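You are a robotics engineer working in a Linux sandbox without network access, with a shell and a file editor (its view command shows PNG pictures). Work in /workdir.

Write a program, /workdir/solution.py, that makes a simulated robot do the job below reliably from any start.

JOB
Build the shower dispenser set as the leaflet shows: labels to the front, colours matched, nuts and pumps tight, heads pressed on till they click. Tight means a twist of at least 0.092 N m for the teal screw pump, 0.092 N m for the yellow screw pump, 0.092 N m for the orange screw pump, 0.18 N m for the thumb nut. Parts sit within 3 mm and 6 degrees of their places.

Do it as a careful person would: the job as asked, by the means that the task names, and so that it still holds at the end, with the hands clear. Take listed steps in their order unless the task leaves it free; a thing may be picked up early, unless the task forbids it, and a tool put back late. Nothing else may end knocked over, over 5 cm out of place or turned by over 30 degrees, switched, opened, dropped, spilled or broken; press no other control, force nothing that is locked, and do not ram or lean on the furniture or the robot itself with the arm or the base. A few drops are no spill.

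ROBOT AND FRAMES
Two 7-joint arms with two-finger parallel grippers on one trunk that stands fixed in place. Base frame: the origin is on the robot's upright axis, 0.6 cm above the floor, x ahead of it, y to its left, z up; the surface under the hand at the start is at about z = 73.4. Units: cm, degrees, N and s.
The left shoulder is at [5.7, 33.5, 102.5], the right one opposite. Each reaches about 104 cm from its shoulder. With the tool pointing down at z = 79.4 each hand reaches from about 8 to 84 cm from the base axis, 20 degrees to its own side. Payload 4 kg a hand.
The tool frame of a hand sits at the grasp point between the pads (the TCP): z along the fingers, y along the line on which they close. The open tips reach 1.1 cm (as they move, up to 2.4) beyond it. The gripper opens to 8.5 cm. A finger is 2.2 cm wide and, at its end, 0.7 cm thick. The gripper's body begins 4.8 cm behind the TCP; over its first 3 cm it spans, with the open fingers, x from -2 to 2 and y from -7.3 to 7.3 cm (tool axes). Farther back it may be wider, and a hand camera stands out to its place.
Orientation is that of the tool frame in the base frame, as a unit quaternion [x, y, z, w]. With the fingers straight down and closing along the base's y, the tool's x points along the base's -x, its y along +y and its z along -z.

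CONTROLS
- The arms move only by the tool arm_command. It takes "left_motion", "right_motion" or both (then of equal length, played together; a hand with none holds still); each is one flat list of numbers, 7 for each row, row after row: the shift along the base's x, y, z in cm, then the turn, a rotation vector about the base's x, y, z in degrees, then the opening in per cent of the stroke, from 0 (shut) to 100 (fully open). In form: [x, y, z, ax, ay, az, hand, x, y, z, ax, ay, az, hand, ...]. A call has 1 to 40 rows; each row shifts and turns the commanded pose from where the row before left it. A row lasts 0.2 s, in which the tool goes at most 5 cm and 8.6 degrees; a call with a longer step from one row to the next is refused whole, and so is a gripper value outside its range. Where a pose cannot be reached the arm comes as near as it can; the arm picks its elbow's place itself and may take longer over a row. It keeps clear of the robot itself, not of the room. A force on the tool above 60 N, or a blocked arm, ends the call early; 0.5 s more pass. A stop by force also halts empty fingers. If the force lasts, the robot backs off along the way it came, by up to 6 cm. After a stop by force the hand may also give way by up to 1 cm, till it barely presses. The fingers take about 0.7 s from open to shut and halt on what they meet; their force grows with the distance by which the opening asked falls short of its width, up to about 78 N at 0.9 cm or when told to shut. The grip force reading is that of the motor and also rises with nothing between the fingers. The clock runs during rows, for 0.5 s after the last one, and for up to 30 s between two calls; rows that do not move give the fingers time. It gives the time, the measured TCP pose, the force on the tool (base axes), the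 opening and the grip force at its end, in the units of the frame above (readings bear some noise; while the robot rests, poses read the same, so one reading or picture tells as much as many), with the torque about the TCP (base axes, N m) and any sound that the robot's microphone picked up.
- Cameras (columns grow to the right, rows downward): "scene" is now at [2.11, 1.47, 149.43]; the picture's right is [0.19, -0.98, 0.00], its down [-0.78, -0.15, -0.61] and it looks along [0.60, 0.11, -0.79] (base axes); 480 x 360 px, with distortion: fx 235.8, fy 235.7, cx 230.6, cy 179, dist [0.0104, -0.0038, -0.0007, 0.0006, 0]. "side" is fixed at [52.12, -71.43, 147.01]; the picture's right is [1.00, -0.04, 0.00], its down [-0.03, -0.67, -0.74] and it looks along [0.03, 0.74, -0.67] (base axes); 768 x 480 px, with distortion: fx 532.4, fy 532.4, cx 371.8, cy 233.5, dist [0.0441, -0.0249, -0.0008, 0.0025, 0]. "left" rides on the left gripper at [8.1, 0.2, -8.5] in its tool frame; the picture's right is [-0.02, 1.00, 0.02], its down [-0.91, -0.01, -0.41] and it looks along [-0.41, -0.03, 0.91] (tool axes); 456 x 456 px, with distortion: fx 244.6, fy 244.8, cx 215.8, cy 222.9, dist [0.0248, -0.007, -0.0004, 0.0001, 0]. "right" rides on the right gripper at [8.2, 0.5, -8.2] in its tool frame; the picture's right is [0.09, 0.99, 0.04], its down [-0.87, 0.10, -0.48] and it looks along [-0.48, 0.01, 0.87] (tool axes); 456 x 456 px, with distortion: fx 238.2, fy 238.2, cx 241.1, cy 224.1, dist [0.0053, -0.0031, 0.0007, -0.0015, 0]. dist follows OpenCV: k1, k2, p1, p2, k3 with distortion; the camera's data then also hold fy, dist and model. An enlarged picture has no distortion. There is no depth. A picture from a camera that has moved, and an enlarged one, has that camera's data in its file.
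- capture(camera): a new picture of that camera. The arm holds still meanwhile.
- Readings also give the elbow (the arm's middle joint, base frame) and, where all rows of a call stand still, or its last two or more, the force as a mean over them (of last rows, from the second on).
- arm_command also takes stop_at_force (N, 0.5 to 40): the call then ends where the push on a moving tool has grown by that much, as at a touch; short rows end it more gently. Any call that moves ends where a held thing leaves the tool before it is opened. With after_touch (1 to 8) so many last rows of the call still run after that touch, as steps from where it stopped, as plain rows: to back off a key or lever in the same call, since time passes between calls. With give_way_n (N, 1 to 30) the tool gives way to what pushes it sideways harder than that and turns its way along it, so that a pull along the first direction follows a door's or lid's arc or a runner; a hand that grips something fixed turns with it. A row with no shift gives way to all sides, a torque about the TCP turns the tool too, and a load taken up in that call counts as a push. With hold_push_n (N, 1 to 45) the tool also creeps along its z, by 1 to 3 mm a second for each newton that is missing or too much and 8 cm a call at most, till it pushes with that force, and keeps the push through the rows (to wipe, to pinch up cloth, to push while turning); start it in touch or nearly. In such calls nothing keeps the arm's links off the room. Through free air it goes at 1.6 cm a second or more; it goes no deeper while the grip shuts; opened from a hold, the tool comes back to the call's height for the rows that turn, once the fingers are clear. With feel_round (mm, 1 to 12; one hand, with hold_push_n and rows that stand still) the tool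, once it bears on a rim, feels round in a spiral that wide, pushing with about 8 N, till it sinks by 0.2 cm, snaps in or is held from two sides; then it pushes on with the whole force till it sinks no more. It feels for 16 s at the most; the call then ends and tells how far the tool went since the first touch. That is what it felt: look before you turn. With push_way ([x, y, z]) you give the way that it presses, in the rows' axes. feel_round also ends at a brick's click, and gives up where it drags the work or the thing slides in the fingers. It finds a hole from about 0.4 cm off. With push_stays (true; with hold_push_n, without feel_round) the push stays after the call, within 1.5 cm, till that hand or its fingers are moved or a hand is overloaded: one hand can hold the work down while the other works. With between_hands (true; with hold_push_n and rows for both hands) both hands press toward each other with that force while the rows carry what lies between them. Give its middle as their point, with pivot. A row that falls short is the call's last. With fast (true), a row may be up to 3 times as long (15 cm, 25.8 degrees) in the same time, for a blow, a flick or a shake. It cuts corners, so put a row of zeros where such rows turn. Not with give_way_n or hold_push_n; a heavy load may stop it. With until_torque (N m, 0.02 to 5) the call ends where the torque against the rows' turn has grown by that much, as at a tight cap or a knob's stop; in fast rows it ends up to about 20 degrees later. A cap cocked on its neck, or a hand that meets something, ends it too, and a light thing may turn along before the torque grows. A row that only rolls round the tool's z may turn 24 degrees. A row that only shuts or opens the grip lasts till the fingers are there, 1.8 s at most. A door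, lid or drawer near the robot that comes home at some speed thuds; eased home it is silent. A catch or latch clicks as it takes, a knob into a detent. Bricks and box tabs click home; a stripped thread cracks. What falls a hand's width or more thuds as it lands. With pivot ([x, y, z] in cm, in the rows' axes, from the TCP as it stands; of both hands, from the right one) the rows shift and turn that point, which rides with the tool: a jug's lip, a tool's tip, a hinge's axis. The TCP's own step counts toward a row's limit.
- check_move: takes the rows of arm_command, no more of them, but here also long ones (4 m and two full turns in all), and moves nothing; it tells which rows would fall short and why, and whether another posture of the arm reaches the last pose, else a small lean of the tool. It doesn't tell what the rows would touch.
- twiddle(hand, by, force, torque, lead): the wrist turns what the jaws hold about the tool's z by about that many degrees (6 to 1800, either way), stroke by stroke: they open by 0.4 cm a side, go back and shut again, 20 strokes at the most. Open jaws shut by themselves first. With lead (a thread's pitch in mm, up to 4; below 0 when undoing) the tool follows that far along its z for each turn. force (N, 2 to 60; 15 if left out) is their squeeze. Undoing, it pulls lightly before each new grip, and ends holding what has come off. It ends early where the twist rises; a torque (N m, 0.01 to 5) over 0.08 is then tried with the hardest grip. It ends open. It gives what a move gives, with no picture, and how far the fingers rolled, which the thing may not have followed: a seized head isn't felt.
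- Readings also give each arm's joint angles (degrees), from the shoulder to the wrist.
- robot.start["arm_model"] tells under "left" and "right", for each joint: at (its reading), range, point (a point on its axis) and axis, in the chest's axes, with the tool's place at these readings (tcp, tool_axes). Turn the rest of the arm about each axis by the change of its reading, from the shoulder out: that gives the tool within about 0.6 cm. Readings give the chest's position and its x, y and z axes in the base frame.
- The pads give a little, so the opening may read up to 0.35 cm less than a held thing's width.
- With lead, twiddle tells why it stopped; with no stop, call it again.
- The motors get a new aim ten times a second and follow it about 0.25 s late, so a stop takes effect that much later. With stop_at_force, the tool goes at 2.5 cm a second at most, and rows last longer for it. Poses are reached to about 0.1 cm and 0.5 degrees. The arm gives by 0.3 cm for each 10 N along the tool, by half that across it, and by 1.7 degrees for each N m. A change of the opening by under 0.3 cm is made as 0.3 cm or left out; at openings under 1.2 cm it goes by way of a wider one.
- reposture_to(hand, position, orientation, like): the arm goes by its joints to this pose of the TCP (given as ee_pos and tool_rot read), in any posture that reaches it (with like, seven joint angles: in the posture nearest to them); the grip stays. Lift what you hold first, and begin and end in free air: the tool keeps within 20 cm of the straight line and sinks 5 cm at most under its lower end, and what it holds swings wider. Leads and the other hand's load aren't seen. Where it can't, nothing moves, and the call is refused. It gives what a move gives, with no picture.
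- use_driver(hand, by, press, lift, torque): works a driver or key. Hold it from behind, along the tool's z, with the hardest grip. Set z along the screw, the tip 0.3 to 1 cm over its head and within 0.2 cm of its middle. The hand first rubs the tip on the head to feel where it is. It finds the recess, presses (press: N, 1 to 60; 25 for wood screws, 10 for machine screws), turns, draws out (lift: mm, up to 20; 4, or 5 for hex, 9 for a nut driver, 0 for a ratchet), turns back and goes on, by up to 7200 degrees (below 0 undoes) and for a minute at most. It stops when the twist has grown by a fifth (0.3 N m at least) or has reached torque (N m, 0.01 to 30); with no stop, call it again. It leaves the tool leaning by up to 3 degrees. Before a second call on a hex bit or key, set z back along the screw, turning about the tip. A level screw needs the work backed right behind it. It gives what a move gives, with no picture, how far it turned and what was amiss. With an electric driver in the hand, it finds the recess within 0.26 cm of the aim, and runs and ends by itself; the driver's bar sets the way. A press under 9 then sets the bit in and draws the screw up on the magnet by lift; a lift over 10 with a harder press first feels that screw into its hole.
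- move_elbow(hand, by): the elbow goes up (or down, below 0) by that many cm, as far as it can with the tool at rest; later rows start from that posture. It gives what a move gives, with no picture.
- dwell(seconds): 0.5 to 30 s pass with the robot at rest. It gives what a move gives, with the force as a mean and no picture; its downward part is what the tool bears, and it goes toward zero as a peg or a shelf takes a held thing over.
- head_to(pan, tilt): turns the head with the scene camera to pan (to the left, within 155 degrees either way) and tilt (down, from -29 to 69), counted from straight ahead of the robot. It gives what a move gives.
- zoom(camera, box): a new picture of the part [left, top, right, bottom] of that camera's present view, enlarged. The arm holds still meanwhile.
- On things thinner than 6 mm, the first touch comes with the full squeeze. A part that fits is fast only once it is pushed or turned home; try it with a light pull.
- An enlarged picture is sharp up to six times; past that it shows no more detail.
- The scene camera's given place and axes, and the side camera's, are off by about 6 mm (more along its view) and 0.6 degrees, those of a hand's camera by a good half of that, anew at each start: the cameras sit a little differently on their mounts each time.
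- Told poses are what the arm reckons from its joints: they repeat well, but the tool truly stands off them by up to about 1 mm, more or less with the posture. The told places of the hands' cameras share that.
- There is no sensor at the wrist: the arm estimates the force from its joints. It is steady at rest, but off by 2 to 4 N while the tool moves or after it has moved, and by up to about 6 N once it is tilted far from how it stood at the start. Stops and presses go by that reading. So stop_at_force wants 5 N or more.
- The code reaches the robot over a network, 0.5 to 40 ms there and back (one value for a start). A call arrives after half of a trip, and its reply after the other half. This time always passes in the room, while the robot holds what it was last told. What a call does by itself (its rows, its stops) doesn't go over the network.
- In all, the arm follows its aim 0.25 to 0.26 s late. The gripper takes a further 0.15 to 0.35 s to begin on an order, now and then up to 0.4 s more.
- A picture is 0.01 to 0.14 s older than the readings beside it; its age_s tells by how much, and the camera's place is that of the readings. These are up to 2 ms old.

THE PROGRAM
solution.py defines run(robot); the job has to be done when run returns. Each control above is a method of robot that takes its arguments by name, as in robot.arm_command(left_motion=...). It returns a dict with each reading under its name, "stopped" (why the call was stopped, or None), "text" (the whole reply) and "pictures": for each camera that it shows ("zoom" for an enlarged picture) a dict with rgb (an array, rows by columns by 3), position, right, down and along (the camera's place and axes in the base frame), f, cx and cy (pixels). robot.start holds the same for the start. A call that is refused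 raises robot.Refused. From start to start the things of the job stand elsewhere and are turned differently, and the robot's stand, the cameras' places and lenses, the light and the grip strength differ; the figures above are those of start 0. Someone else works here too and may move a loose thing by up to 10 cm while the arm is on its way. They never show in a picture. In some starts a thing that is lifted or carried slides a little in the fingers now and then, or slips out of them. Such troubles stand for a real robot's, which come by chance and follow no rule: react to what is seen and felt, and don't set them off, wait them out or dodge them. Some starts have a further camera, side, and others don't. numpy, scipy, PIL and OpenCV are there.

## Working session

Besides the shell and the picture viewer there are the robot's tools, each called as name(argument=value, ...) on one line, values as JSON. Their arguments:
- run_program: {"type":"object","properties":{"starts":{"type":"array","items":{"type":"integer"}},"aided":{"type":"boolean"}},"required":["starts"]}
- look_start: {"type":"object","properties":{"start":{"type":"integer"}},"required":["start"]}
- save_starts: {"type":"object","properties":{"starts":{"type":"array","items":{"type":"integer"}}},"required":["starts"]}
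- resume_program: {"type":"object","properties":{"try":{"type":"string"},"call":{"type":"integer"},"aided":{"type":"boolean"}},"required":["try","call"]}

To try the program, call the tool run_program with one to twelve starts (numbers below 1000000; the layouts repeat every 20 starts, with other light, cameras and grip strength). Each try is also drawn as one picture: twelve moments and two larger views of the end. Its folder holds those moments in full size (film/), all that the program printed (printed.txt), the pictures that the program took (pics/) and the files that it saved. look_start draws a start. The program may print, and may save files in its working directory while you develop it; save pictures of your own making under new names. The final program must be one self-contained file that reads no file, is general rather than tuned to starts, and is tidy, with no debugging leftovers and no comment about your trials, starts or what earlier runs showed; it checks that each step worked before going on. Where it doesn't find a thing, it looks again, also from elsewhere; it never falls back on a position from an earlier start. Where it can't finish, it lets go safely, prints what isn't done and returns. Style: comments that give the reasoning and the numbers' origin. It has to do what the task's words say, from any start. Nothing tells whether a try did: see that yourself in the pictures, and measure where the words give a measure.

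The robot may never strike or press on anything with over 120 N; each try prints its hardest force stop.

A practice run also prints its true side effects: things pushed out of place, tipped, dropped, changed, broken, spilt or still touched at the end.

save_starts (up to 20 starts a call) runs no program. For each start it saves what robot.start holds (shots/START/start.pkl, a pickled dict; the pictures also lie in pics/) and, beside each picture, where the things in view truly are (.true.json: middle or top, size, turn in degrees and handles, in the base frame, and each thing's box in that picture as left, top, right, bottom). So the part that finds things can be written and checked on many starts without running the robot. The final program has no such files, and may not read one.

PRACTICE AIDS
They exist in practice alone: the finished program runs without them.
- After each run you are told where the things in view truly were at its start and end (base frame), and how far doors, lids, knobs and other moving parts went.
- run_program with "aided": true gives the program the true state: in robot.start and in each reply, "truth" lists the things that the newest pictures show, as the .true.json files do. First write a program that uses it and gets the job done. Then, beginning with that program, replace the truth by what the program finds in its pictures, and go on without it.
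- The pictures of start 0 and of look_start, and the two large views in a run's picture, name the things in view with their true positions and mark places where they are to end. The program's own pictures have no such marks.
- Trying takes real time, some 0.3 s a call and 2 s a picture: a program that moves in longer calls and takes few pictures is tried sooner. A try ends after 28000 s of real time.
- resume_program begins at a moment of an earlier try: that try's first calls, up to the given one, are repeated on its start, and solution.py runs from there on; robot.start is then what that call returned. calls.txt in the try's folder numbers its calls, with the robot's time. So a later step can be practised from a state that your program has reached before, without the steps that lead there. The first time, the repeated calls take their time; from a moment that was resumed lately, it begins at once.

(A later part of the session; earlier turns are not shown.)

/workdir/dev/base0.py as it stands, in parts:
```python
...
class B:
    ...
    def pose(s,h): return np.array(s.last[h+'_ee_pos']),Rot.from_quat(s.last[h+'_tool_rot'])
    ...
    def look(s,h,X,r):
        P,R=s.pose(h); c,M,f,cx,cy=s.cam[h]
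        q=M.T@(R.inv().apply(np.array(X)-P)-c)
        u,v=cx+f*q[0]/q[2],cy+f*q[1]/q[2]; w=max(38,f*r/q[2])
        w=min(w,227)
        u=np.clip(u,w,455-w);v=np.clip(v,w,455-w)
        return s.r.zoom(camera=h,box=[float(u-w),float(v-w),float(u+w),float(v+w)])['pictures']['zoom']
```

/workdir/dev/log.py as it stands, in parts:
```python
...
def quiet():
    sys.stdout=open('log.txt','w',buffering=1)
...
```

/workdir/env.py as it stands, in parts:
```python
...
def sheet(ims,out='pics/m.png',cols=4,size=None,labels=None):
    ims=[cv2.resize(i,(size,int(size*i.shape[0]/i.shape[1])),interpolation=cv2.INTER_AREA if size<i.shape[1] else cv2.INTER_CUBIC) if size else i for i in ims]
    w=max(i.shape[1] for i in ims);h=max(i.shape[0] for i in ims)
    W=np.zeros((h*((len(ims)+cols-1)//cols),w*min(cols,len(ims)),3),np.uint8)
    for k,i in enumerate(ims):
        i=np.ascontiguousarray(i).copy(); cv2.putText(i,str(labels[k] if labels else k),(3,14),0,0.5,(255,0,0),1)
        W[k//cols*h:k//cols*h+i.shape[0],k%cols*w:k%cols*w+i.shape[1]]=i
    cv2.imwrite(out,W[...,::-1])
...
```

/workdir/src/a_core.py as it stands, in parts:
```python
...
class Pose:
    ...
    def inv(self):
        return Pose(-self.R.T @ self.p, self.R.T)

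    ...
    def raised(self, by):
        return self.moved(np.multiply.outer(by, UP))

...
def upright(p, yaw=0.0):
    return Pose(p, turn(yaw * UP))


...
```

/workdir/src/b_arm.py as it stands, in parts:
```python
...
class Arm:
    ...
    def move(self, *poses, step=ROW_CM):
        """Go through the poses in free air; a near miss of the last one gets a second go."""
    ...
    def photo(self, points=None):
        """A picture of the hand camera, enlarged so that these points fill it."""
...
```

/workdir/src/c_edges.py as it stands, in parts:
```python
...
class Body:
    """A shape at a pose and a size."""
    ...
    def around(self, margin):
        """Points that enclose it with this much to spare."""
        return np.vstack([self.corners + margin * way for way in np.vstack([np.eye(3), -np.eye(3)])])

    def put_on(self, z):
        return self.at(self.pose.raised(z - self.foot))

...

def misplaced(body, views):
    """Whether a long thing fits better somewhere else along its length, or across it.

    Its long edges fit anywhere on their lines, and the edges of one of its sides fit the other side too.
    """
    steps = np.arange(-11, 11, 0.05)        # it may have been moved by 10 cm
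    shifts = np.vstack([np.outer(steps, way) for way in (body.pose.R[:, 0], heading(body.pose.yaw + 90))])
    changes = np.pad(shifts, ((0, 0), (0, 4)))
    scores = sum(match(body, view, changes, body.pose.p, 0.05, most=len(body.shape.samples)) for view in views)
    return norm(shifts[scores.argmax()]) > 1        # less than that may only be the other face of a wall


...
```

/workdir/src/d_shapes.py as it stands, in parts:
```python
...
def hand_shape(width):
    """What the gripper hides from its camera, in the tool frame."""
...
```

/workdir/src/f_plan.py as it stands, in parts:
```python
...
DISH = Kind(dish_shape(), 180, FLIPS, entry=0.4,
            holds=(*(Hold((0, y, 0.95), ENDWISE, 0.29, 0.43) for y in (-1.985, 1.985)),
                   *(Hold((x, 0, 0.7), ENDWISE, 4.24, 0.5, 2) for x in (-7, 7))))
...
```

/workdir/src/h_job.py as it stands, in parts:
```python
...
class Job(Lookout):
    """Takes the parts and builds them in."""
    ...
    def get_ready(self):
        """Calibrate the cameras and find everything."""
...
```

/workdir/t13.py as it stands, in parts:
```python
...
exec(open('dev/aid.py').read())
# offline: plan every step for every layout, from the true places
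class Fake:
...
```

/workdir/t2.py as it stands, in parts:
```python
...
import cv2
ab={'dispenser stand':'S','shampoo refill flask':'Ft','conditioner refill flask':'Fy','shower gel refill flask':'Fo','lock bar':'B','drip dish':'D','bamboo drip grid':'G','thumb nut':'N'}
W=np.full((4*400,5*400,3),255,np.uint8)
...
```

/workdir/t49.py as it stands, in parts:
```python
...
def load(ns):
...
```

View /workdir/pics/m.png

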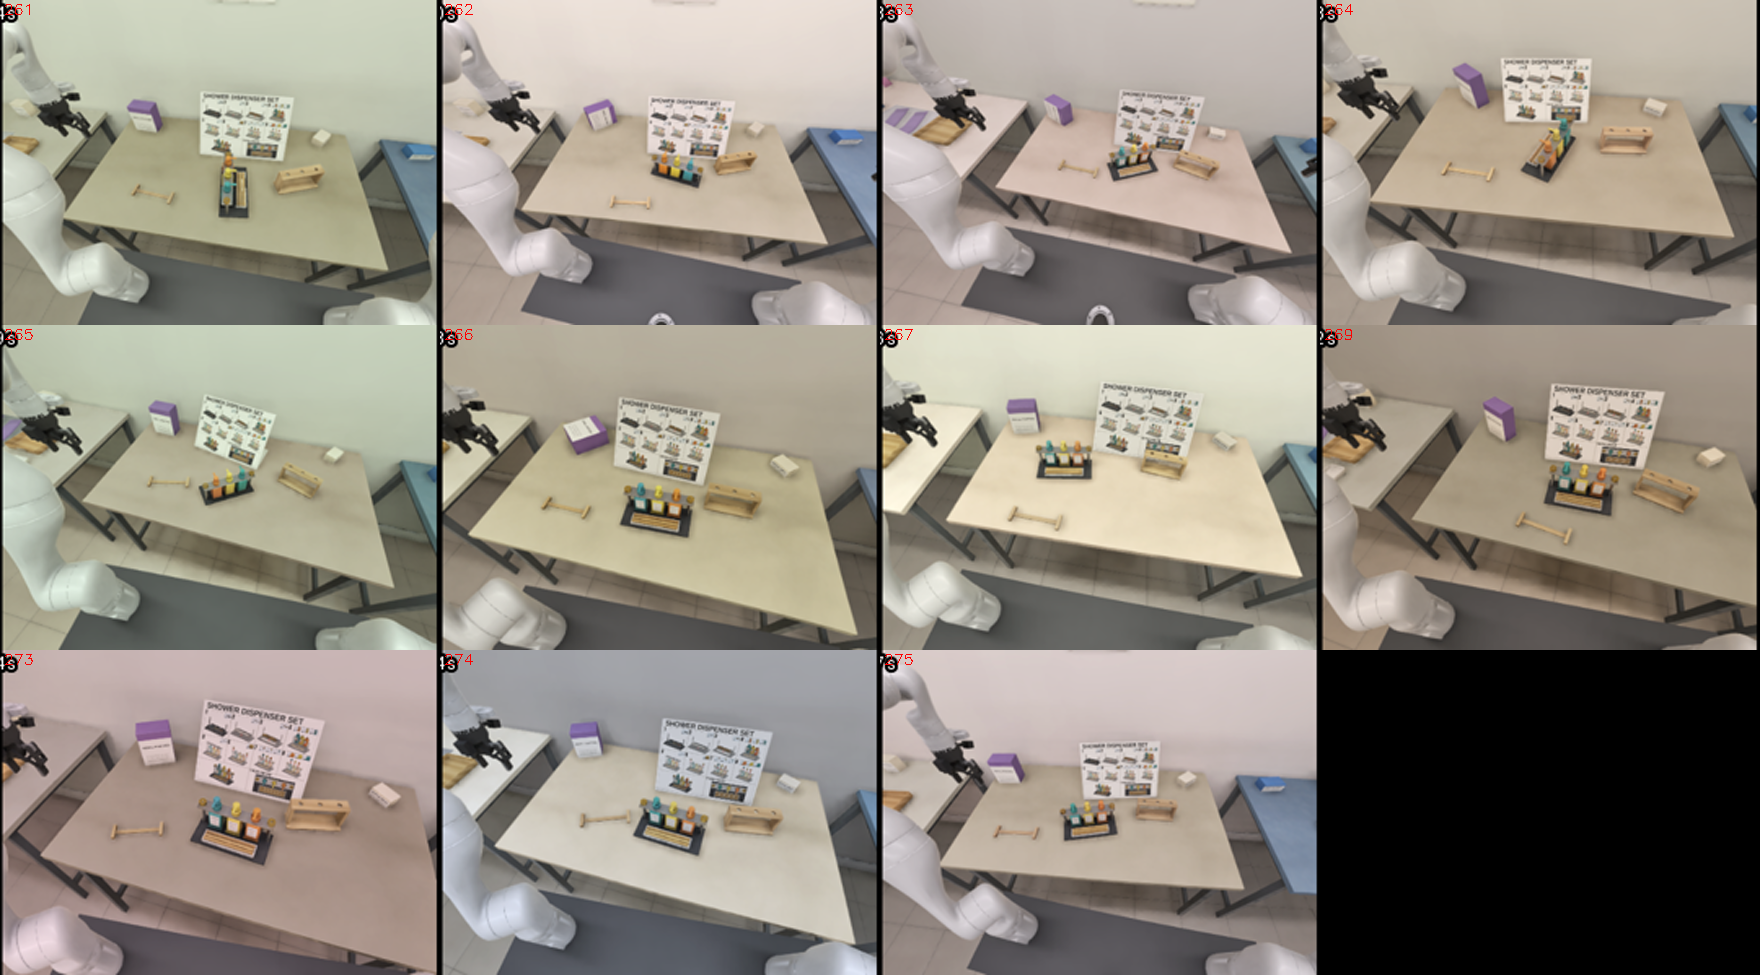

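```bash
cd /workdir && sed -n 1,235p src/b_arm.py
```

```text
# ---------------------------------------------------------------- arms

STROKE = 8.5                    # the gripper's full opening
ROW_CM, ROW_DEG = 4.8, 8.3      # just under the limits of a row


def tip_reach(width):
    """How far the finger tips stand beyond the TCP at this opening.

    Each finger rides on a 5.75 cm link; this gives the stated 1.1 cm open and 2.4 cm shut.
    """
    return np.sqrt(5.75 ** 2 - (width / 2 - 0.57) ** 2) - 3.3


class Link:
    """Passes calls to the robot and keeps its newest readings."""

    def __init__(self, robot):
        self.robot = robot
        self.now = dict(robot.start)
        self.clicked = False        # set when the microphone picks up a click

    def call(self, name, **arguments):
        try:
            reply = getattr(self.robot, name)(**arguments)
        except self.robot.Refused as refusal:
            raise Setback(f"{name} was refused: {refusal}") from None
        self.now.update(reply)
        self.clicked |= "snap" in (reply.get("heard") or "")
        return reply


class Arm:
    """One arm with its gripper and camera."""

    def __init__(self, link, side):
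        self.link, self.side = link, side
        self.sign = 1 if side == "left" else -1
        model = link.now["arm_model"][side]
        joints = np.array(model["point"])
        self.shoulder = joints[1] + link.now["chest position"]
        self.upper, self.lower = norm(joints[3] - joints[1]), norm(joints[5] - joints[3])
        self.hand_length = norm(np.array(model["tcp"]) - joints[5])
        self.opening = STROKE       # as last asked for
        self.lens = link.now["pictures"][side]
        self.told_mount = self.pose.inv() @ told_pose(self.lens)        # the camera in the tool frame
        self.correction = Pose()
        self.rest = tool_pose([44, 62 * self.sign, 104], 180)      # where it hides nothing from the head's camera
        self.load = None        # the body in the fingers, in the tool frame
        self.source = None      # the pose from which it was taken
        self.balked = False     # whether a move has fallen short in its present posture

    def reading(self, name):
        return np.array(self.link.now[f"{self.side}_{name}"], float)

    @property
    def pose(self):
        return Pose(self.reading("ee_pos"), Rotation.from_quat(self.reading("tool_rot")).as_matrix())

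    @property
    def width(self):
        return float(self.reading("grip_width"))

    @property
    def twist(self):
        return self.reading("moment")[2]

    @property
    def mount(self):
        return self.told_mount @ self.correction

    def correct_camera(self, change, views):
        """Shift and turn the camera in the tool frame, also in views that it has already taken."""
        self.correction = self.told_mount.inv() @ change @ self.mount
        for view in views:
            view.pose = view.tool @ self.mount

    def wrist(self, pose):
        """The wrist joint as seen from the shoulder."""
        return pose.p - self.hand_length * pose.R[..., 2] - self.shoulder

    def slack(self, pose):
        """Centimetres by which the pose lies inside the arm's reach."""
        wrist = self.wrist(pose)
        from_other = wrist[..., :2] + [0, 2 * self.shoulder[1]]
        # A nearly straight elbow tracks badly, and so does a wrist close over the shoulder or near the other arm.
        return np.min([self.upper + self.lower - 1.0 - norm(wrist), norm(wrist[..., :2]) - 16.0, norm(wrist) - 26.0,
                       norm(from_other) - 22.0], 0)

    def drawn_in(self, pose):
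        """The nearest pose at this height that is in reach: leaning less, or with the wrist nearer to 40 cm out."""
        yaw, lean = yaw_and_lean(pose)
        inward = -heading(bearing(self.wrist(pose))) * np.sign(norm(self.wrist(pose)[:2]) - 40)
        changes = sorted(itertools.product(range(40), np.arange(0, norm(lean) + 0.01, 3)),
                         key=lambda pair: 3 * pair[0] + pair[1])
        options = (tool_pose(pose.p + by * inward, yaw, lean - less * unit(lean)) for by, less in changes)
        return next((option for option in options if self.can_reach(option, 0)), pose)

    def forearm(self, pose):
        """The forearm's direction, with the elbow on top."""
        wrist = self.wrist(pose)
        along, span = unit(wrist), norm(wrist)[..., None]
        cosine = np.clip((span ** 2 + self.lower ** 2 - self.upper ** 2) / (2 * span * self.lower), -1, 1)
        return cosine * along - np.sqrt(1 - cosine ** 2) * unit(UP - along[..., 2:] * along)

    def roll(self, pose):
        """Where the last joint would stand in its range (0 to 360).

        Its two stops meet where the camera points back along the forearm.
        """
        return bearing(-(self.forearm(pose)[..., None] * pose.R).sum(-2)) % 360

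    @property
    def roll_now(self):
        return 180 - self.sign * self.reading("joint angles")[6]

    @property
    def wound_up(self):
        """Whether the posture has drifted far from the one with the elbow on top, on which all plans count."""
        angles, pose = self.reading("joint angles"), self.pose
        elbow = self.shoulder + self.wrist(pose) - self.lower * self.forearm(pose)
        return self.balked or abs(angles[[0, 2, 4]]).max() > 100 or norm(self.reading("elbow") - elbow) > 18

    def unwind(self, height):
        """Rise to this height and, if the robot finds a way, go over the resting place with the elbow on top."""
        self.balked = False
        self.send(self.rows_through([self.drawn_in(self.pose.at_height(height))]))
        with contextlib.suppress(Setback):
            self.link.call("reposture_to", hand=self.side, position=self.rest.at_height(height).p.tolist(),
                           orientation=Rotation.from_matrix(self.rest.R).as_quat().tolist(),
                           like=[-35, 20, 0, 80, 0, 80, 35])      # neither the upper arm nor the forearm is rolled

    def can_reach(self, pose, margin=25.0):
        """Whether the pose is in reach, with the last joint `margin` degrees off its stops."""
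        forearm, fingers = self.forearm(pose), pose.R[..., 2]
        ahead = (forearm * fingers).sum(-1)
        drooping = (np.cross(unit(np.cross(UP, self.wrist(pose))), forearm) * fingers).sum(-1)
        # The wrist bends by 112 degrees at most, and flips over where it is nearly straight or bent upward.
        bends = (-0.37 < ahead) & (ahead < 0.975) & (drooping > -0.2 * np.sqrt(abs(1 - ahead ** 2)))
        return bends & (self.slack(pose) >= 0) & (abs(self.roll(pose) - 180) < 180 - margin)

    def legs(self, poses, step=ROW_CM):
        """Straight legs through the poses, cut into rows; each turns the way that the wrist's stops allow."""
        here, roll = self.pose, self.roll_now
        for there in poses:
            (yaw, lean), (end_yaw, end_lean) = yaw_and_lean(here), yaw_and_lean(there)

            def leg(spin):
                count = int(max(norm(there.p - here.p) / step, (abs(spin) + norm(end_lean - lean)) / ROW_DEG)) + 1
                return [tool_pose(here.p + t * (there.p - here.p), yaw + t * spin, lean + t * (end_lean - lean))
                        for t in np.linspace(0, 1, count + 1)]

            short = leg(wrap(end_yaw - yaw))
            rolled = wrap(np.diff(self.roll(stacked(short)))).sum()
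            extra = 360 * round((self.roll(there) - roll - rolled) / 360) if abs(rolled) > 12 else 0
            yield leg(wrap(end_yaw - yaw) + extra) if extra else short
            here, roll = there, roll + rolled + extra

    def rows_through(self, poses, step=ROW_CM):
        rows = []
        for leg in self.legs(poses, step):
            # The arm follows a quarter second late: a still row keeps it from cutting the corner.
            rows += [np.zeros(6)] + [step_between(a, b) for a, b in zip(leg, leg[1:])]
        return rows[1:]

    def send(self, rows, **options):
        """Play rows of shift and turn; returns the last reply."""
        percent = float(np.clip(100 * self.opening / STROKE, 0, 100))
        for first in range(0, len(rows), 40):
            flat = [float(x) for row in rows[first:first + 40] for x in (*row, percent)]
            reply = self.link.call("arm_command", **{f"{self.side}_motion": flat}, **options)
            # The thinnest hold, the dish's wall, reads 0.3 cm.
            if self.load is not None and (self.width < 0.08 or "left the tool" in (reply["stopped"] or "")):
                self.load = None
                raise Slip("it slipped out of the fingers", self.pose.p)
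            if reply["stopped"]:
                break
        return reply

    def move(self, *poses, step=ROW_CM):
        """Go through the poses in free air; a near miss of the last one gets a second go."""
        for way in (poses, poses[-1:]):
            # The arm overshoots by up to 0.3 cm, and a picture taken at once would still show that.
            reply = self.send(self.rows_through(way, step) + [np.zeros(6)] * 2)
            if reply["stopped"]:
                raise Setback(f"the {self.side} arm was stopped: {reply['stopped']}")
            miss = step_between(self.pose, poses[-1])
            if norm(miss[:3]) < 0.5 and norm(miss[3:]) < 2:
                return
            if norm(miss[:3]) > 4:
                break
        self.balked = True
        raise Setback(f"the {self.side} arm fell short of its aim")

    def feel_to(self, pose, step=0.3, force=7.0):
        """Go slowly to the pose, but stop at a touch. Returns whether the way was free.

        The force reading is up to 4 N off while the tool moves, so a touch has to be more than that.
        """
        step = max(step, norm(pose.p - self.pose.p) / 39)       # all in one call
        return not self.send(self.rows_through([pose], step), stop_at_force=force)["stopped"]

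    def slip_to(self, pose):
        """Slip the open fingers past something. The force reading drifts, so a first stop may be a false one."""
        if not (self.feel_to(pose) or self.feel_to(pose)):
            raise Setback("a finger met something on the way down")

    def settle(self, pose, within=0.04, tries=4):
        """Nudge the tool onto the pose: the joints stick, and a move ends about 0.1 cm off."""
        for _ in range(tries):
            miss = step_between(self.pose, pose)
            if norm(miss[:2]) < within and abs(miss[2]) < 2 * within and norm(miss[3:]) < 10 * within:
                return
            count = int(max(norm(miss[:3]) / ROW_CM, norm(miss[3:]) / ROW_DEG)) + 1
            self.send([miss * 0.8 / count] * count)

    def swivel(self, point, angle, rise=0.0):
        """Turn about the upright through a point of the tool frame, rising meanwhile. Returns the angle turned."""
        start, yaw, count = self.pose, yaw_and_lean(self.pose)[0], int(abs(angle) / ROW_DEG) + 1
        path = [start.turned(t * angle * UP, start(point)).raised(t * rise) for t in np.linspace(0, 1, count + 1)]
        if stop := self.send([step_between(a, b) for a, b in zip(path, path[1:])])["stopped"]:
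            raise Setback(f"the {self.side} arm was stopped: {stop}")
        return angle / 2 + wrap(yaw_and_lean(self.pose)[0] - yaw - angle / 2)

    def rock(self, point, angle):
        """Rock twice from one finger's side to the other's, about a point of the tool frame."""
        row = step_between(self.pose, self.pose.turned(angle * self.pose.R[:, 0], self.pose(point)))
        self.send([times * row for times in (1, 0, -2, 0, 2, 0, -2, 0, 1)])

    def grip(self, width):
        self.opening = float(np.clip(width, 0, STROKE))
        return self.send([np.zeros(6)])
```

```bash
cd /workdir && python - <<'EOF'
from env import *
a=cv2.imread('runs/063_start266/film.png')[:200,:,::-1]; b=cv2.imread('runs/063_start267/film.png')[:600,:,::-1]
sheet([np.vstack([a,b])],cols=1,size=1700,labels=[''])
EOF
awk '$4=="zoom"{printf "%s ",$1}' runs/063_start267/calls.txt | tr ' ' '\n' | awk '$1>230' | tr '\n' ' '; echo; sed -n 420,520p runs/063_start267/calls.txt | awk '{printf "%.1f ",$2-p; p=$2}'; echo;  sed -n 1080,1180p runs/063_start267/calls.txt | awk '{printf "%.1f ",$2-p; p=$2}'; echo; grep -n "def plan_screwing" -B62 -A50 src/f_plan.py
```

```text
232 233 234 235 236 237 239 241 243 246 248 250 252 254 256 258 260 262 264 266 268 270 272 274 276 278 286 297 299 307 308 309 435 436 438 439 441 443 451 452 453 465 724 725 727 728 732 734 745 746 747 758 845 846 848 849 852 854 863 864 865 877 894 1008 1009 1011 1012 1015 1017 1025 1026 1027 1039 1322 1323 1325 1326 1330 1332 1340 1347 1349 1358 1359 1360 1366 1383 1384 1390 1392 1394 1396 1398 1400 1402 1404 1406 1412 1413 1415 1416 1418 1420 1430 1431 1432 1436 1453 1454 1458 1460 1462 1464 1466 1468 1470 1472 1478 1479 1481 1482 1484 1486 1497 1498 1499 1506 1525 1526 1528 1529 
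794.3 0.7 0.8 0.7 0.7 1.1 0.7 0.8 0.7 0.7 2.2 4.9 1.6 1.3 1.5 0.1 0.0 3.0 0.0 0.0 5.5 0.0 1.9 0.0 2.0 0.7 1.2 1.8 1.2 1.8 7.7 0.1 0.3 0.0 2.8 0.8 0.8 0.8 0.7 2.9 1.1 2.6 3.7 5.1 0.7 0.0 1.7 1.7 1.4 4.3 3.3 0.8 0.7 0.7 0.7 1.2 2.1 1.1 2.3 1.1 2.2 0.9 2.1 0.7 1.2 2.1 1.1 2.2 0.9 0.9 1.2 2.1 1.1 2.3 1.1 2.2 1.1 2.2 0.7 1.2 2.1 1.6 2.2 1.2 2.2 1.1 2.2 1.0 2.1 1.1 2.3 0.7 1.4 2.1 1.1 2.2 0.7 1.3 2.9 1.9 2.8 
1772.7 1.5 1.3 1.5 1.2 1.5 1.3 1.5 1.5 2.2 0.8 1.7 1.5 1.4 1.7 0.7 0.7 1.4 1.5 1.3 1.7 0.9 0.7 1.1 1.5 1.5 1.5 0.7 1.2 1.6 1.1 1.5 0.8 0.7 1.3 1.5 1.1 1.5 0.8 1.3 1.5 1.2 1.6 0.9 0.7 1.1 1.5 1.4 1.5 0.7 1.2 1.6 1.1 1.7 0.8 1.1 1.6 1.1 1.8 0.8 1.1 0.9 1.1 1.1 0.7 1.2 0.9 0.9 1.0 1.3 0.7 1.1 1.0 0.9 1.1 1.4 0.9 1.3 0.9 1.2 1.0 0.8 0.8 1.3 1.0 0.9 1.6 1.3 0.8 0.7 1.3 1.0 1.2 0.9 0.8 1.3 0.9 1.0 1.4 1.3 0.7 
364-            for lie, yaw in itertools.product(lies, range(0, 360, 30)):
365-                there = body.at(Pose(R=turn(yaw * UP) @ lie))
366-                there = there.at(there.pose.moved(spot - there.corners.mean(0))).put_on(self.table)
367-                if room_at(there(there.shape.samples[:, :3])) > 1.5:
368-                    places.append(there.pose)
369-        if not places:
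370-            raise Setback("there is no room to set it down")
371-        return places
372-
373-    def plan_move(self, part, goals, seated):
374-        """The next move toward one of the goals: straight there or, if that is hard, to a free place first."""
375-        best = self.plan(part, part.body.pose, goals, seated)
376-        level = max(upset(part.body.pose), part.kind is PUMP)       # a pump cannot stand on the table
377-        if best is None or best.cost > 5 + 6 * level:       # to right a thing, the tool has to lean in any case
378-            for place in self.free_places(part, part.body, level):
379-                first = self.plan(part, part.body.pose, [place], False)
380-                if first and (best is None or first.cost + 3 < best.cost):
381-                    second = self.plan(part, place, goals, seated)
382-                    first.cost += 3 + (second.cost if second else np.inf)
383-                    if first.cost < (best.cost if best else np.inf):
384-                        best = first
385-        if best is None:
386-            raise Setback("neither arm can take it there")
387-        return best
388-
389-    def plan_pressing(self, part, at_hand):
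390-        """The arm and its tool pose for pressing on a head: flat above all, and with the spout in sight."""
391-        def cost(option):
392-            arm, tool = option
393-            return (strain(arm, tool, 1.3) + (180 - tool.tilt) / 2 + softness(arm, tool) + 0.4 * (arm is not at_hand)
394-                    + part.repeats(tool) + self.cramping(tool, 0, 2, head) + 0.4 * tool.R[:, 0] @ head.pose.R[:, 1])
395-
396-        head = part.body
397-        best = min(((arm, tool) for arm in self.arms for tool in prod_poses(arm, head((0, 0, HEAD_TOP)))), key=cost)
398-        if np.isinf(cost(best)):
399-            raise Setback("neither arm can press on it")
400-        return best
401-
402-    def braces(self, arm, part):
403-        """Ways for the arm to keep the stand from turning with the part: a pad of the open hand at the bar's edge.
404-
405-        It does not grip, so it can lean both along the bar and across it, out of the other arm's way.
406-        """
407-        stand = self.stand
408-        for x in (-POST_X, -PITCH / 2, PITCH / 2, POST_X):
409-            lever = x - stand.local(part.body.pose.p)[0]
410-            if abs(lever) <= 9:     # the two hands would be in each other's way
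411-                continue
412-            # In this frame, on the bar's middle line, the bar would move along y.
413-            frame = Pose(stand((x, ROW_Y, BAR_SEAT + BAR_THICK / 2)), stand.pose.R @ turn(180 * (lever > 0) * UP))
414-            # A pad that leans out by much would lift the bar like a wedge.
415-            for along, over, yaw in itertools.product(range(-60, 61, 15), (-24, -12, 0, 15, 30, 45), ENDWISE):
416-                R = turn((over, 0, 0)) @ turn((0, along, 0)) @ turn(yaw * UP) @ FINGERS_DOWN
417-                out = turn((over, 0, 0))[:, 1]
418-                edges = np.array([(0, 1.92, -0.25), (0, 1.92, 0.25), (0, 1.2, 1.41)])       # the bar's two, and a nut's
419-                pad = stand.size * (edges[1] + ((edges - edges[1]) @ out).max() * out) + 0.12 * out
420-                tool = frame @ Pose(pad - STROKE / 2 * out - (tip_reach(STROKE) - 0.9) * R[:, 2], R)
421-                cost = strain(arm, tool, 4, 0.75) - 6 * abs(out[2]) + 6 * part.repeats(tool)
422-                beside = tool.moved(0.7 * frame.R @ out)
423-                if np.isfinite(cost) and self.clearance([tool, *map(beside.backed, range(5))], STROKE).min() > 0:
424-                    yield Brace(arm, [beside.backed(4), beside, tool], cost / 4 + 10 / abs(lever))
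425-
426:    def plan_screwing(self, part, proud, at_hand):
427-        """For a part that has `proud` cm to go: the grasp that begins a stroke, the stroke's angle, and the brace.
428-
429-        Long strokes with an upright tool are best, but the turning hand has to keep clear of the bracing arm.
430-        """
431-        body, hold = part.body, part.kind.holds[0]
432-        axis, width, best, least = body(hold.point) - proud * UP, body.size * hold.width, None, np.inf
433-        braces = {arm: sorted(self.braces(self.other(arm), part), key=lambda brace: brace.cost) for arm in self.arms}
434-        rolls = range(310, 49, -10)     # the wrist's whole range, but for a margin
435-        for lean, arm in itertools.product((0, -4, -8, -12, -17, -23), self.arms):
436-            behind = bearing(axis - arm.shoulder)
437-            tools = stacked([pinch_pose(axis, behind + roll, lean, body.size * hold.depth, width) for roll in rolls])
438-            good = (self.clearance(tools, width + 1.0, but=body) > 0.1) & arm.can_reach(tools.raised(2))
439-            sweep = [arm_balls(arm, tool, width + 1.0) for tool in tools]
440-            for brace in braces[arm] * int(good.sum() > 4):
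441-                cost = bool(lean) + abs(lean) / 10 + 0.5 * (arm is not at_hand) + brace.cost
442-                if cost + 30 / good.sum() >= least:
443-                    break
444-                helper = np.vstack([arm_balls(brace.arm, tool, STROKE)
445-                                    for tool in (brace.way[-1], brace.way[0].raised(4))])
446-                gaps = np.array([gap_between(balls, helper) for balls in sweep])
447-                for gap, risk in ((5, 0), (2, 1.5), (0, 5)):
448-                    free = longest_run(good & (gaps > gap))
449-                    if len(free) > 4:
450-                        first = tools[free[0]]
451-                        total = cost + risk + 30 / len(free) + max(0, 1 - arm.slack(first))
452-                        if total < least:
453-                            best, least = (Grasp(arm, first.raised(proud), width), 10 * (len(free) - 1), brace), total
454-        if best is None:
455-            raise Setback("the arms have no room to turn it")
456-        return best
```

View /workdir/pics/m.png

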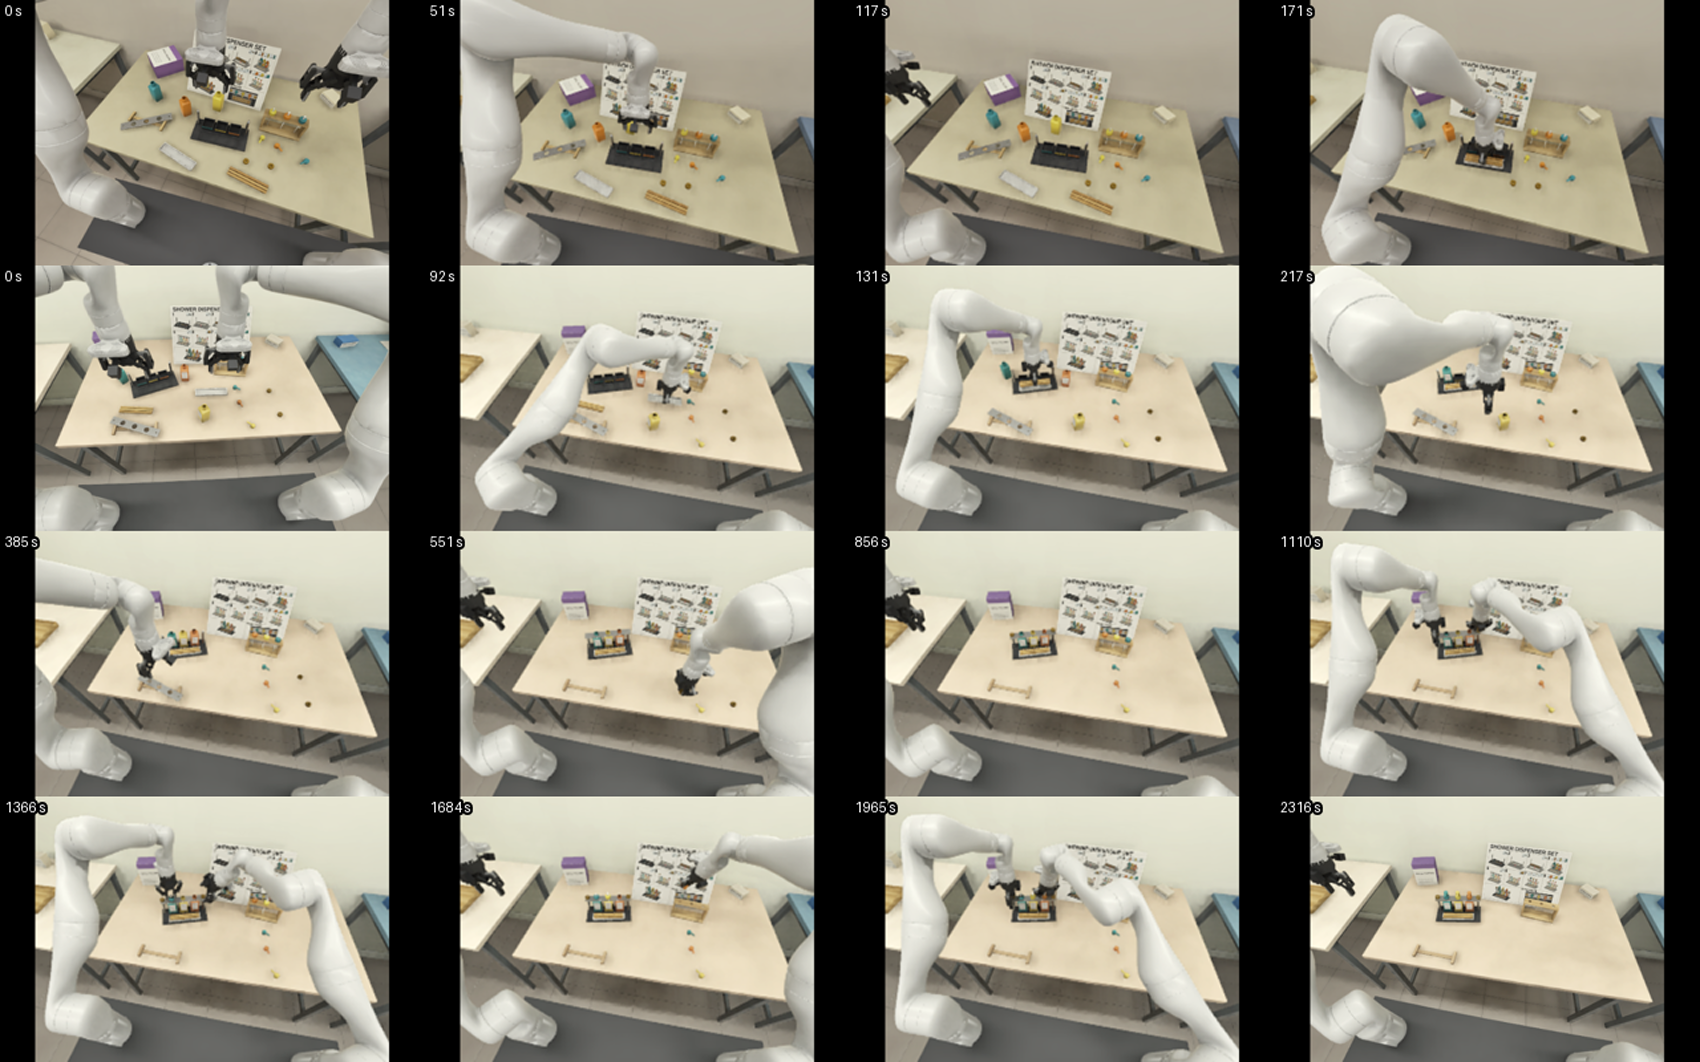

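```bash
cd /workdir && cat > dev/p268.py <<'EOF'
def run(robot):
    quiet()
    s0=pickle.load(open('/workdir/shots/268/start.pkl','rb')); now={k:v for k,v in robot.start.items() if k!='pictures'}
    robot.start.update(s0); job=Job(robot); job.link.now.update(now)
    arm=min(job.arms,key=lambda a:a.pose.p[2]); part=job.things['drip dish']
    old=Body(DISH.shape,upright((31.2,2.3,75.0),-99),1.0)
    view=arm.photo(old.around(0.5))                       # the second look of the failed try
    arm.move(arm.pose.raised(22)); job.get_ready()
    view.pose=view.tool@arm.mount; view.screens=[Body(hand_shape(view.width),view.tool)]
    found=part.body; job.view_of=lambda *a:view; test=misplaced
    say('dish is now at',pp(found.pose),'moved by',(old.pose.inv()@found.pose).p[:2])
    for label,belief in (('old place',Body(DISH.shape,old.pose,found.size).put_on(job.bench.table)),('true place',found)):
        for name,f in (('without test',lambda *a:False),('with test',test)):
            globals()['misplaced']=f; part.body=belief
            try: job.look(arm,part,0.5,3); say(label,name,'ACCEPTED')
            except Setback as e: say(label,name,'rejected:',e)
EOF
./mk p268
```

```text
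(no output)
```

save_starts(starts=[268])

```text
shots/268: start.pkl, pics/000_scene.true.json, pics/000_right.true.json, pics/000_left.true.json, pics/000_side.true.json
```

resume_program(try="060_start268", call=44)

```text
start 268: the program ran to its end; ended at 181 s after 41 calls; force stops 0; side effects: none; picture: runs/065_start268/film.png
truly, at the start (base frame, cm): dispenser stand middle [50.5, 12.8, 80.7], turned 16.0 degrees; shampoo refill flask middle [50.4, 32.1, 80.3], turned -121.0 degrees; conditioner refill flask middle [62.7, 41.1, 80.3], turned 14.0 degrees; shower gel refill flask middle [62.5, 26.8, 80.3], turned -34.0 degrees; lock bar middle [38.5, 37.2, 76.6], turned 78.0 degrees; drip dish middle [31.2, 2.3, 75.7], turned -99.0 degrees; bamboo drip grid middle [29.0, 21.4, 75.7], turned -93.0 degrees; thumb nut middle [40.5, -13.5, 75.6], turned -49.0 degrees; thumb nut middle [41.2, -1.3, 75.6], turned -61.0 degrees; teal screw pump middle [63.0, -20.4, 82.2], turned -123.0 degrees; yellow screw pump middle [59.6, -15.3, 82.2], turned -142.0 degrees; orange screw pump middle [56.3, -10.2, 82.2], turned 72.0 degrees; teal pump head middle [44.6, -22.2, 75.9], turned -74.0 degrees; yellow pump head middle [42.2, -7.6, 75.9], turned -62.0 degrees; orange pump head middle [33.4, -13.9, 75.9], turned -76.0 degrees; pump rack middle [59.6, -15.3, 79.9], turned -57.0 degrees
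truly, at the end (base frame, cm): dispenser stand middle [50.5, 12.8, 80.7], turned 16.0 degrees; shampoo refill flask middle [50.4, 32.1, 80.3], turned -121.0 degrees; conditioner refill flask middle [62.7, 41.1, 80.3], turned 14.0 degrees; shower gel refill flask middle [62.5, 26.8, 80.3], turned -34.0 degrees; lock bar middle [38.5, 37.2, 76.6], turned 78.0 degrees; drip dish middle [30.8, -3.0, 75.7], turned -99.0 degrees; bamboo drip grid middle [29.0, 21.4, 75.7], turned -93.0 degrees; thumb nut middle [40.5, -13.5, 75.6], turned -49.0 degrees; thumb nut middle [41.2, -1.3, 75.6], turned -61.0 degrees; teal screw pump middle [63.0, -20.4, 82.2], turned -123.0 degrees; yellow screw pump middle [59.6, -15.3, 82.2], turned -142.0 degrees; orange screw pump middle [56.3, -10.2, 82.2], turned 72.0 degrees; teal pump head middle [44.6, -22.2, 75.9], turned -74.0 degrees; yellow pump head middle [42.2, -7.6, 75.9], turned -62.0 degrees; orange pump head middle [33.4, -13.9, 75.9], turned -76.0 degrees; leaflet middle [79.2, 8.7, 88.2], turned -84.0 degrees
dish is now at [30.87 -3.15 75.02] yaw 81 tilt 0 moved by [5.44 0.53]
old place without test ACCEPTED
old place with test rejected: it is no longer where it was
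true place without test ACCEPTED
true place with test ACCEPTED
```

```bash
cd /workdir && ./mk && cmp solution.py final_063.py && echo restored
```

```text
restored
```

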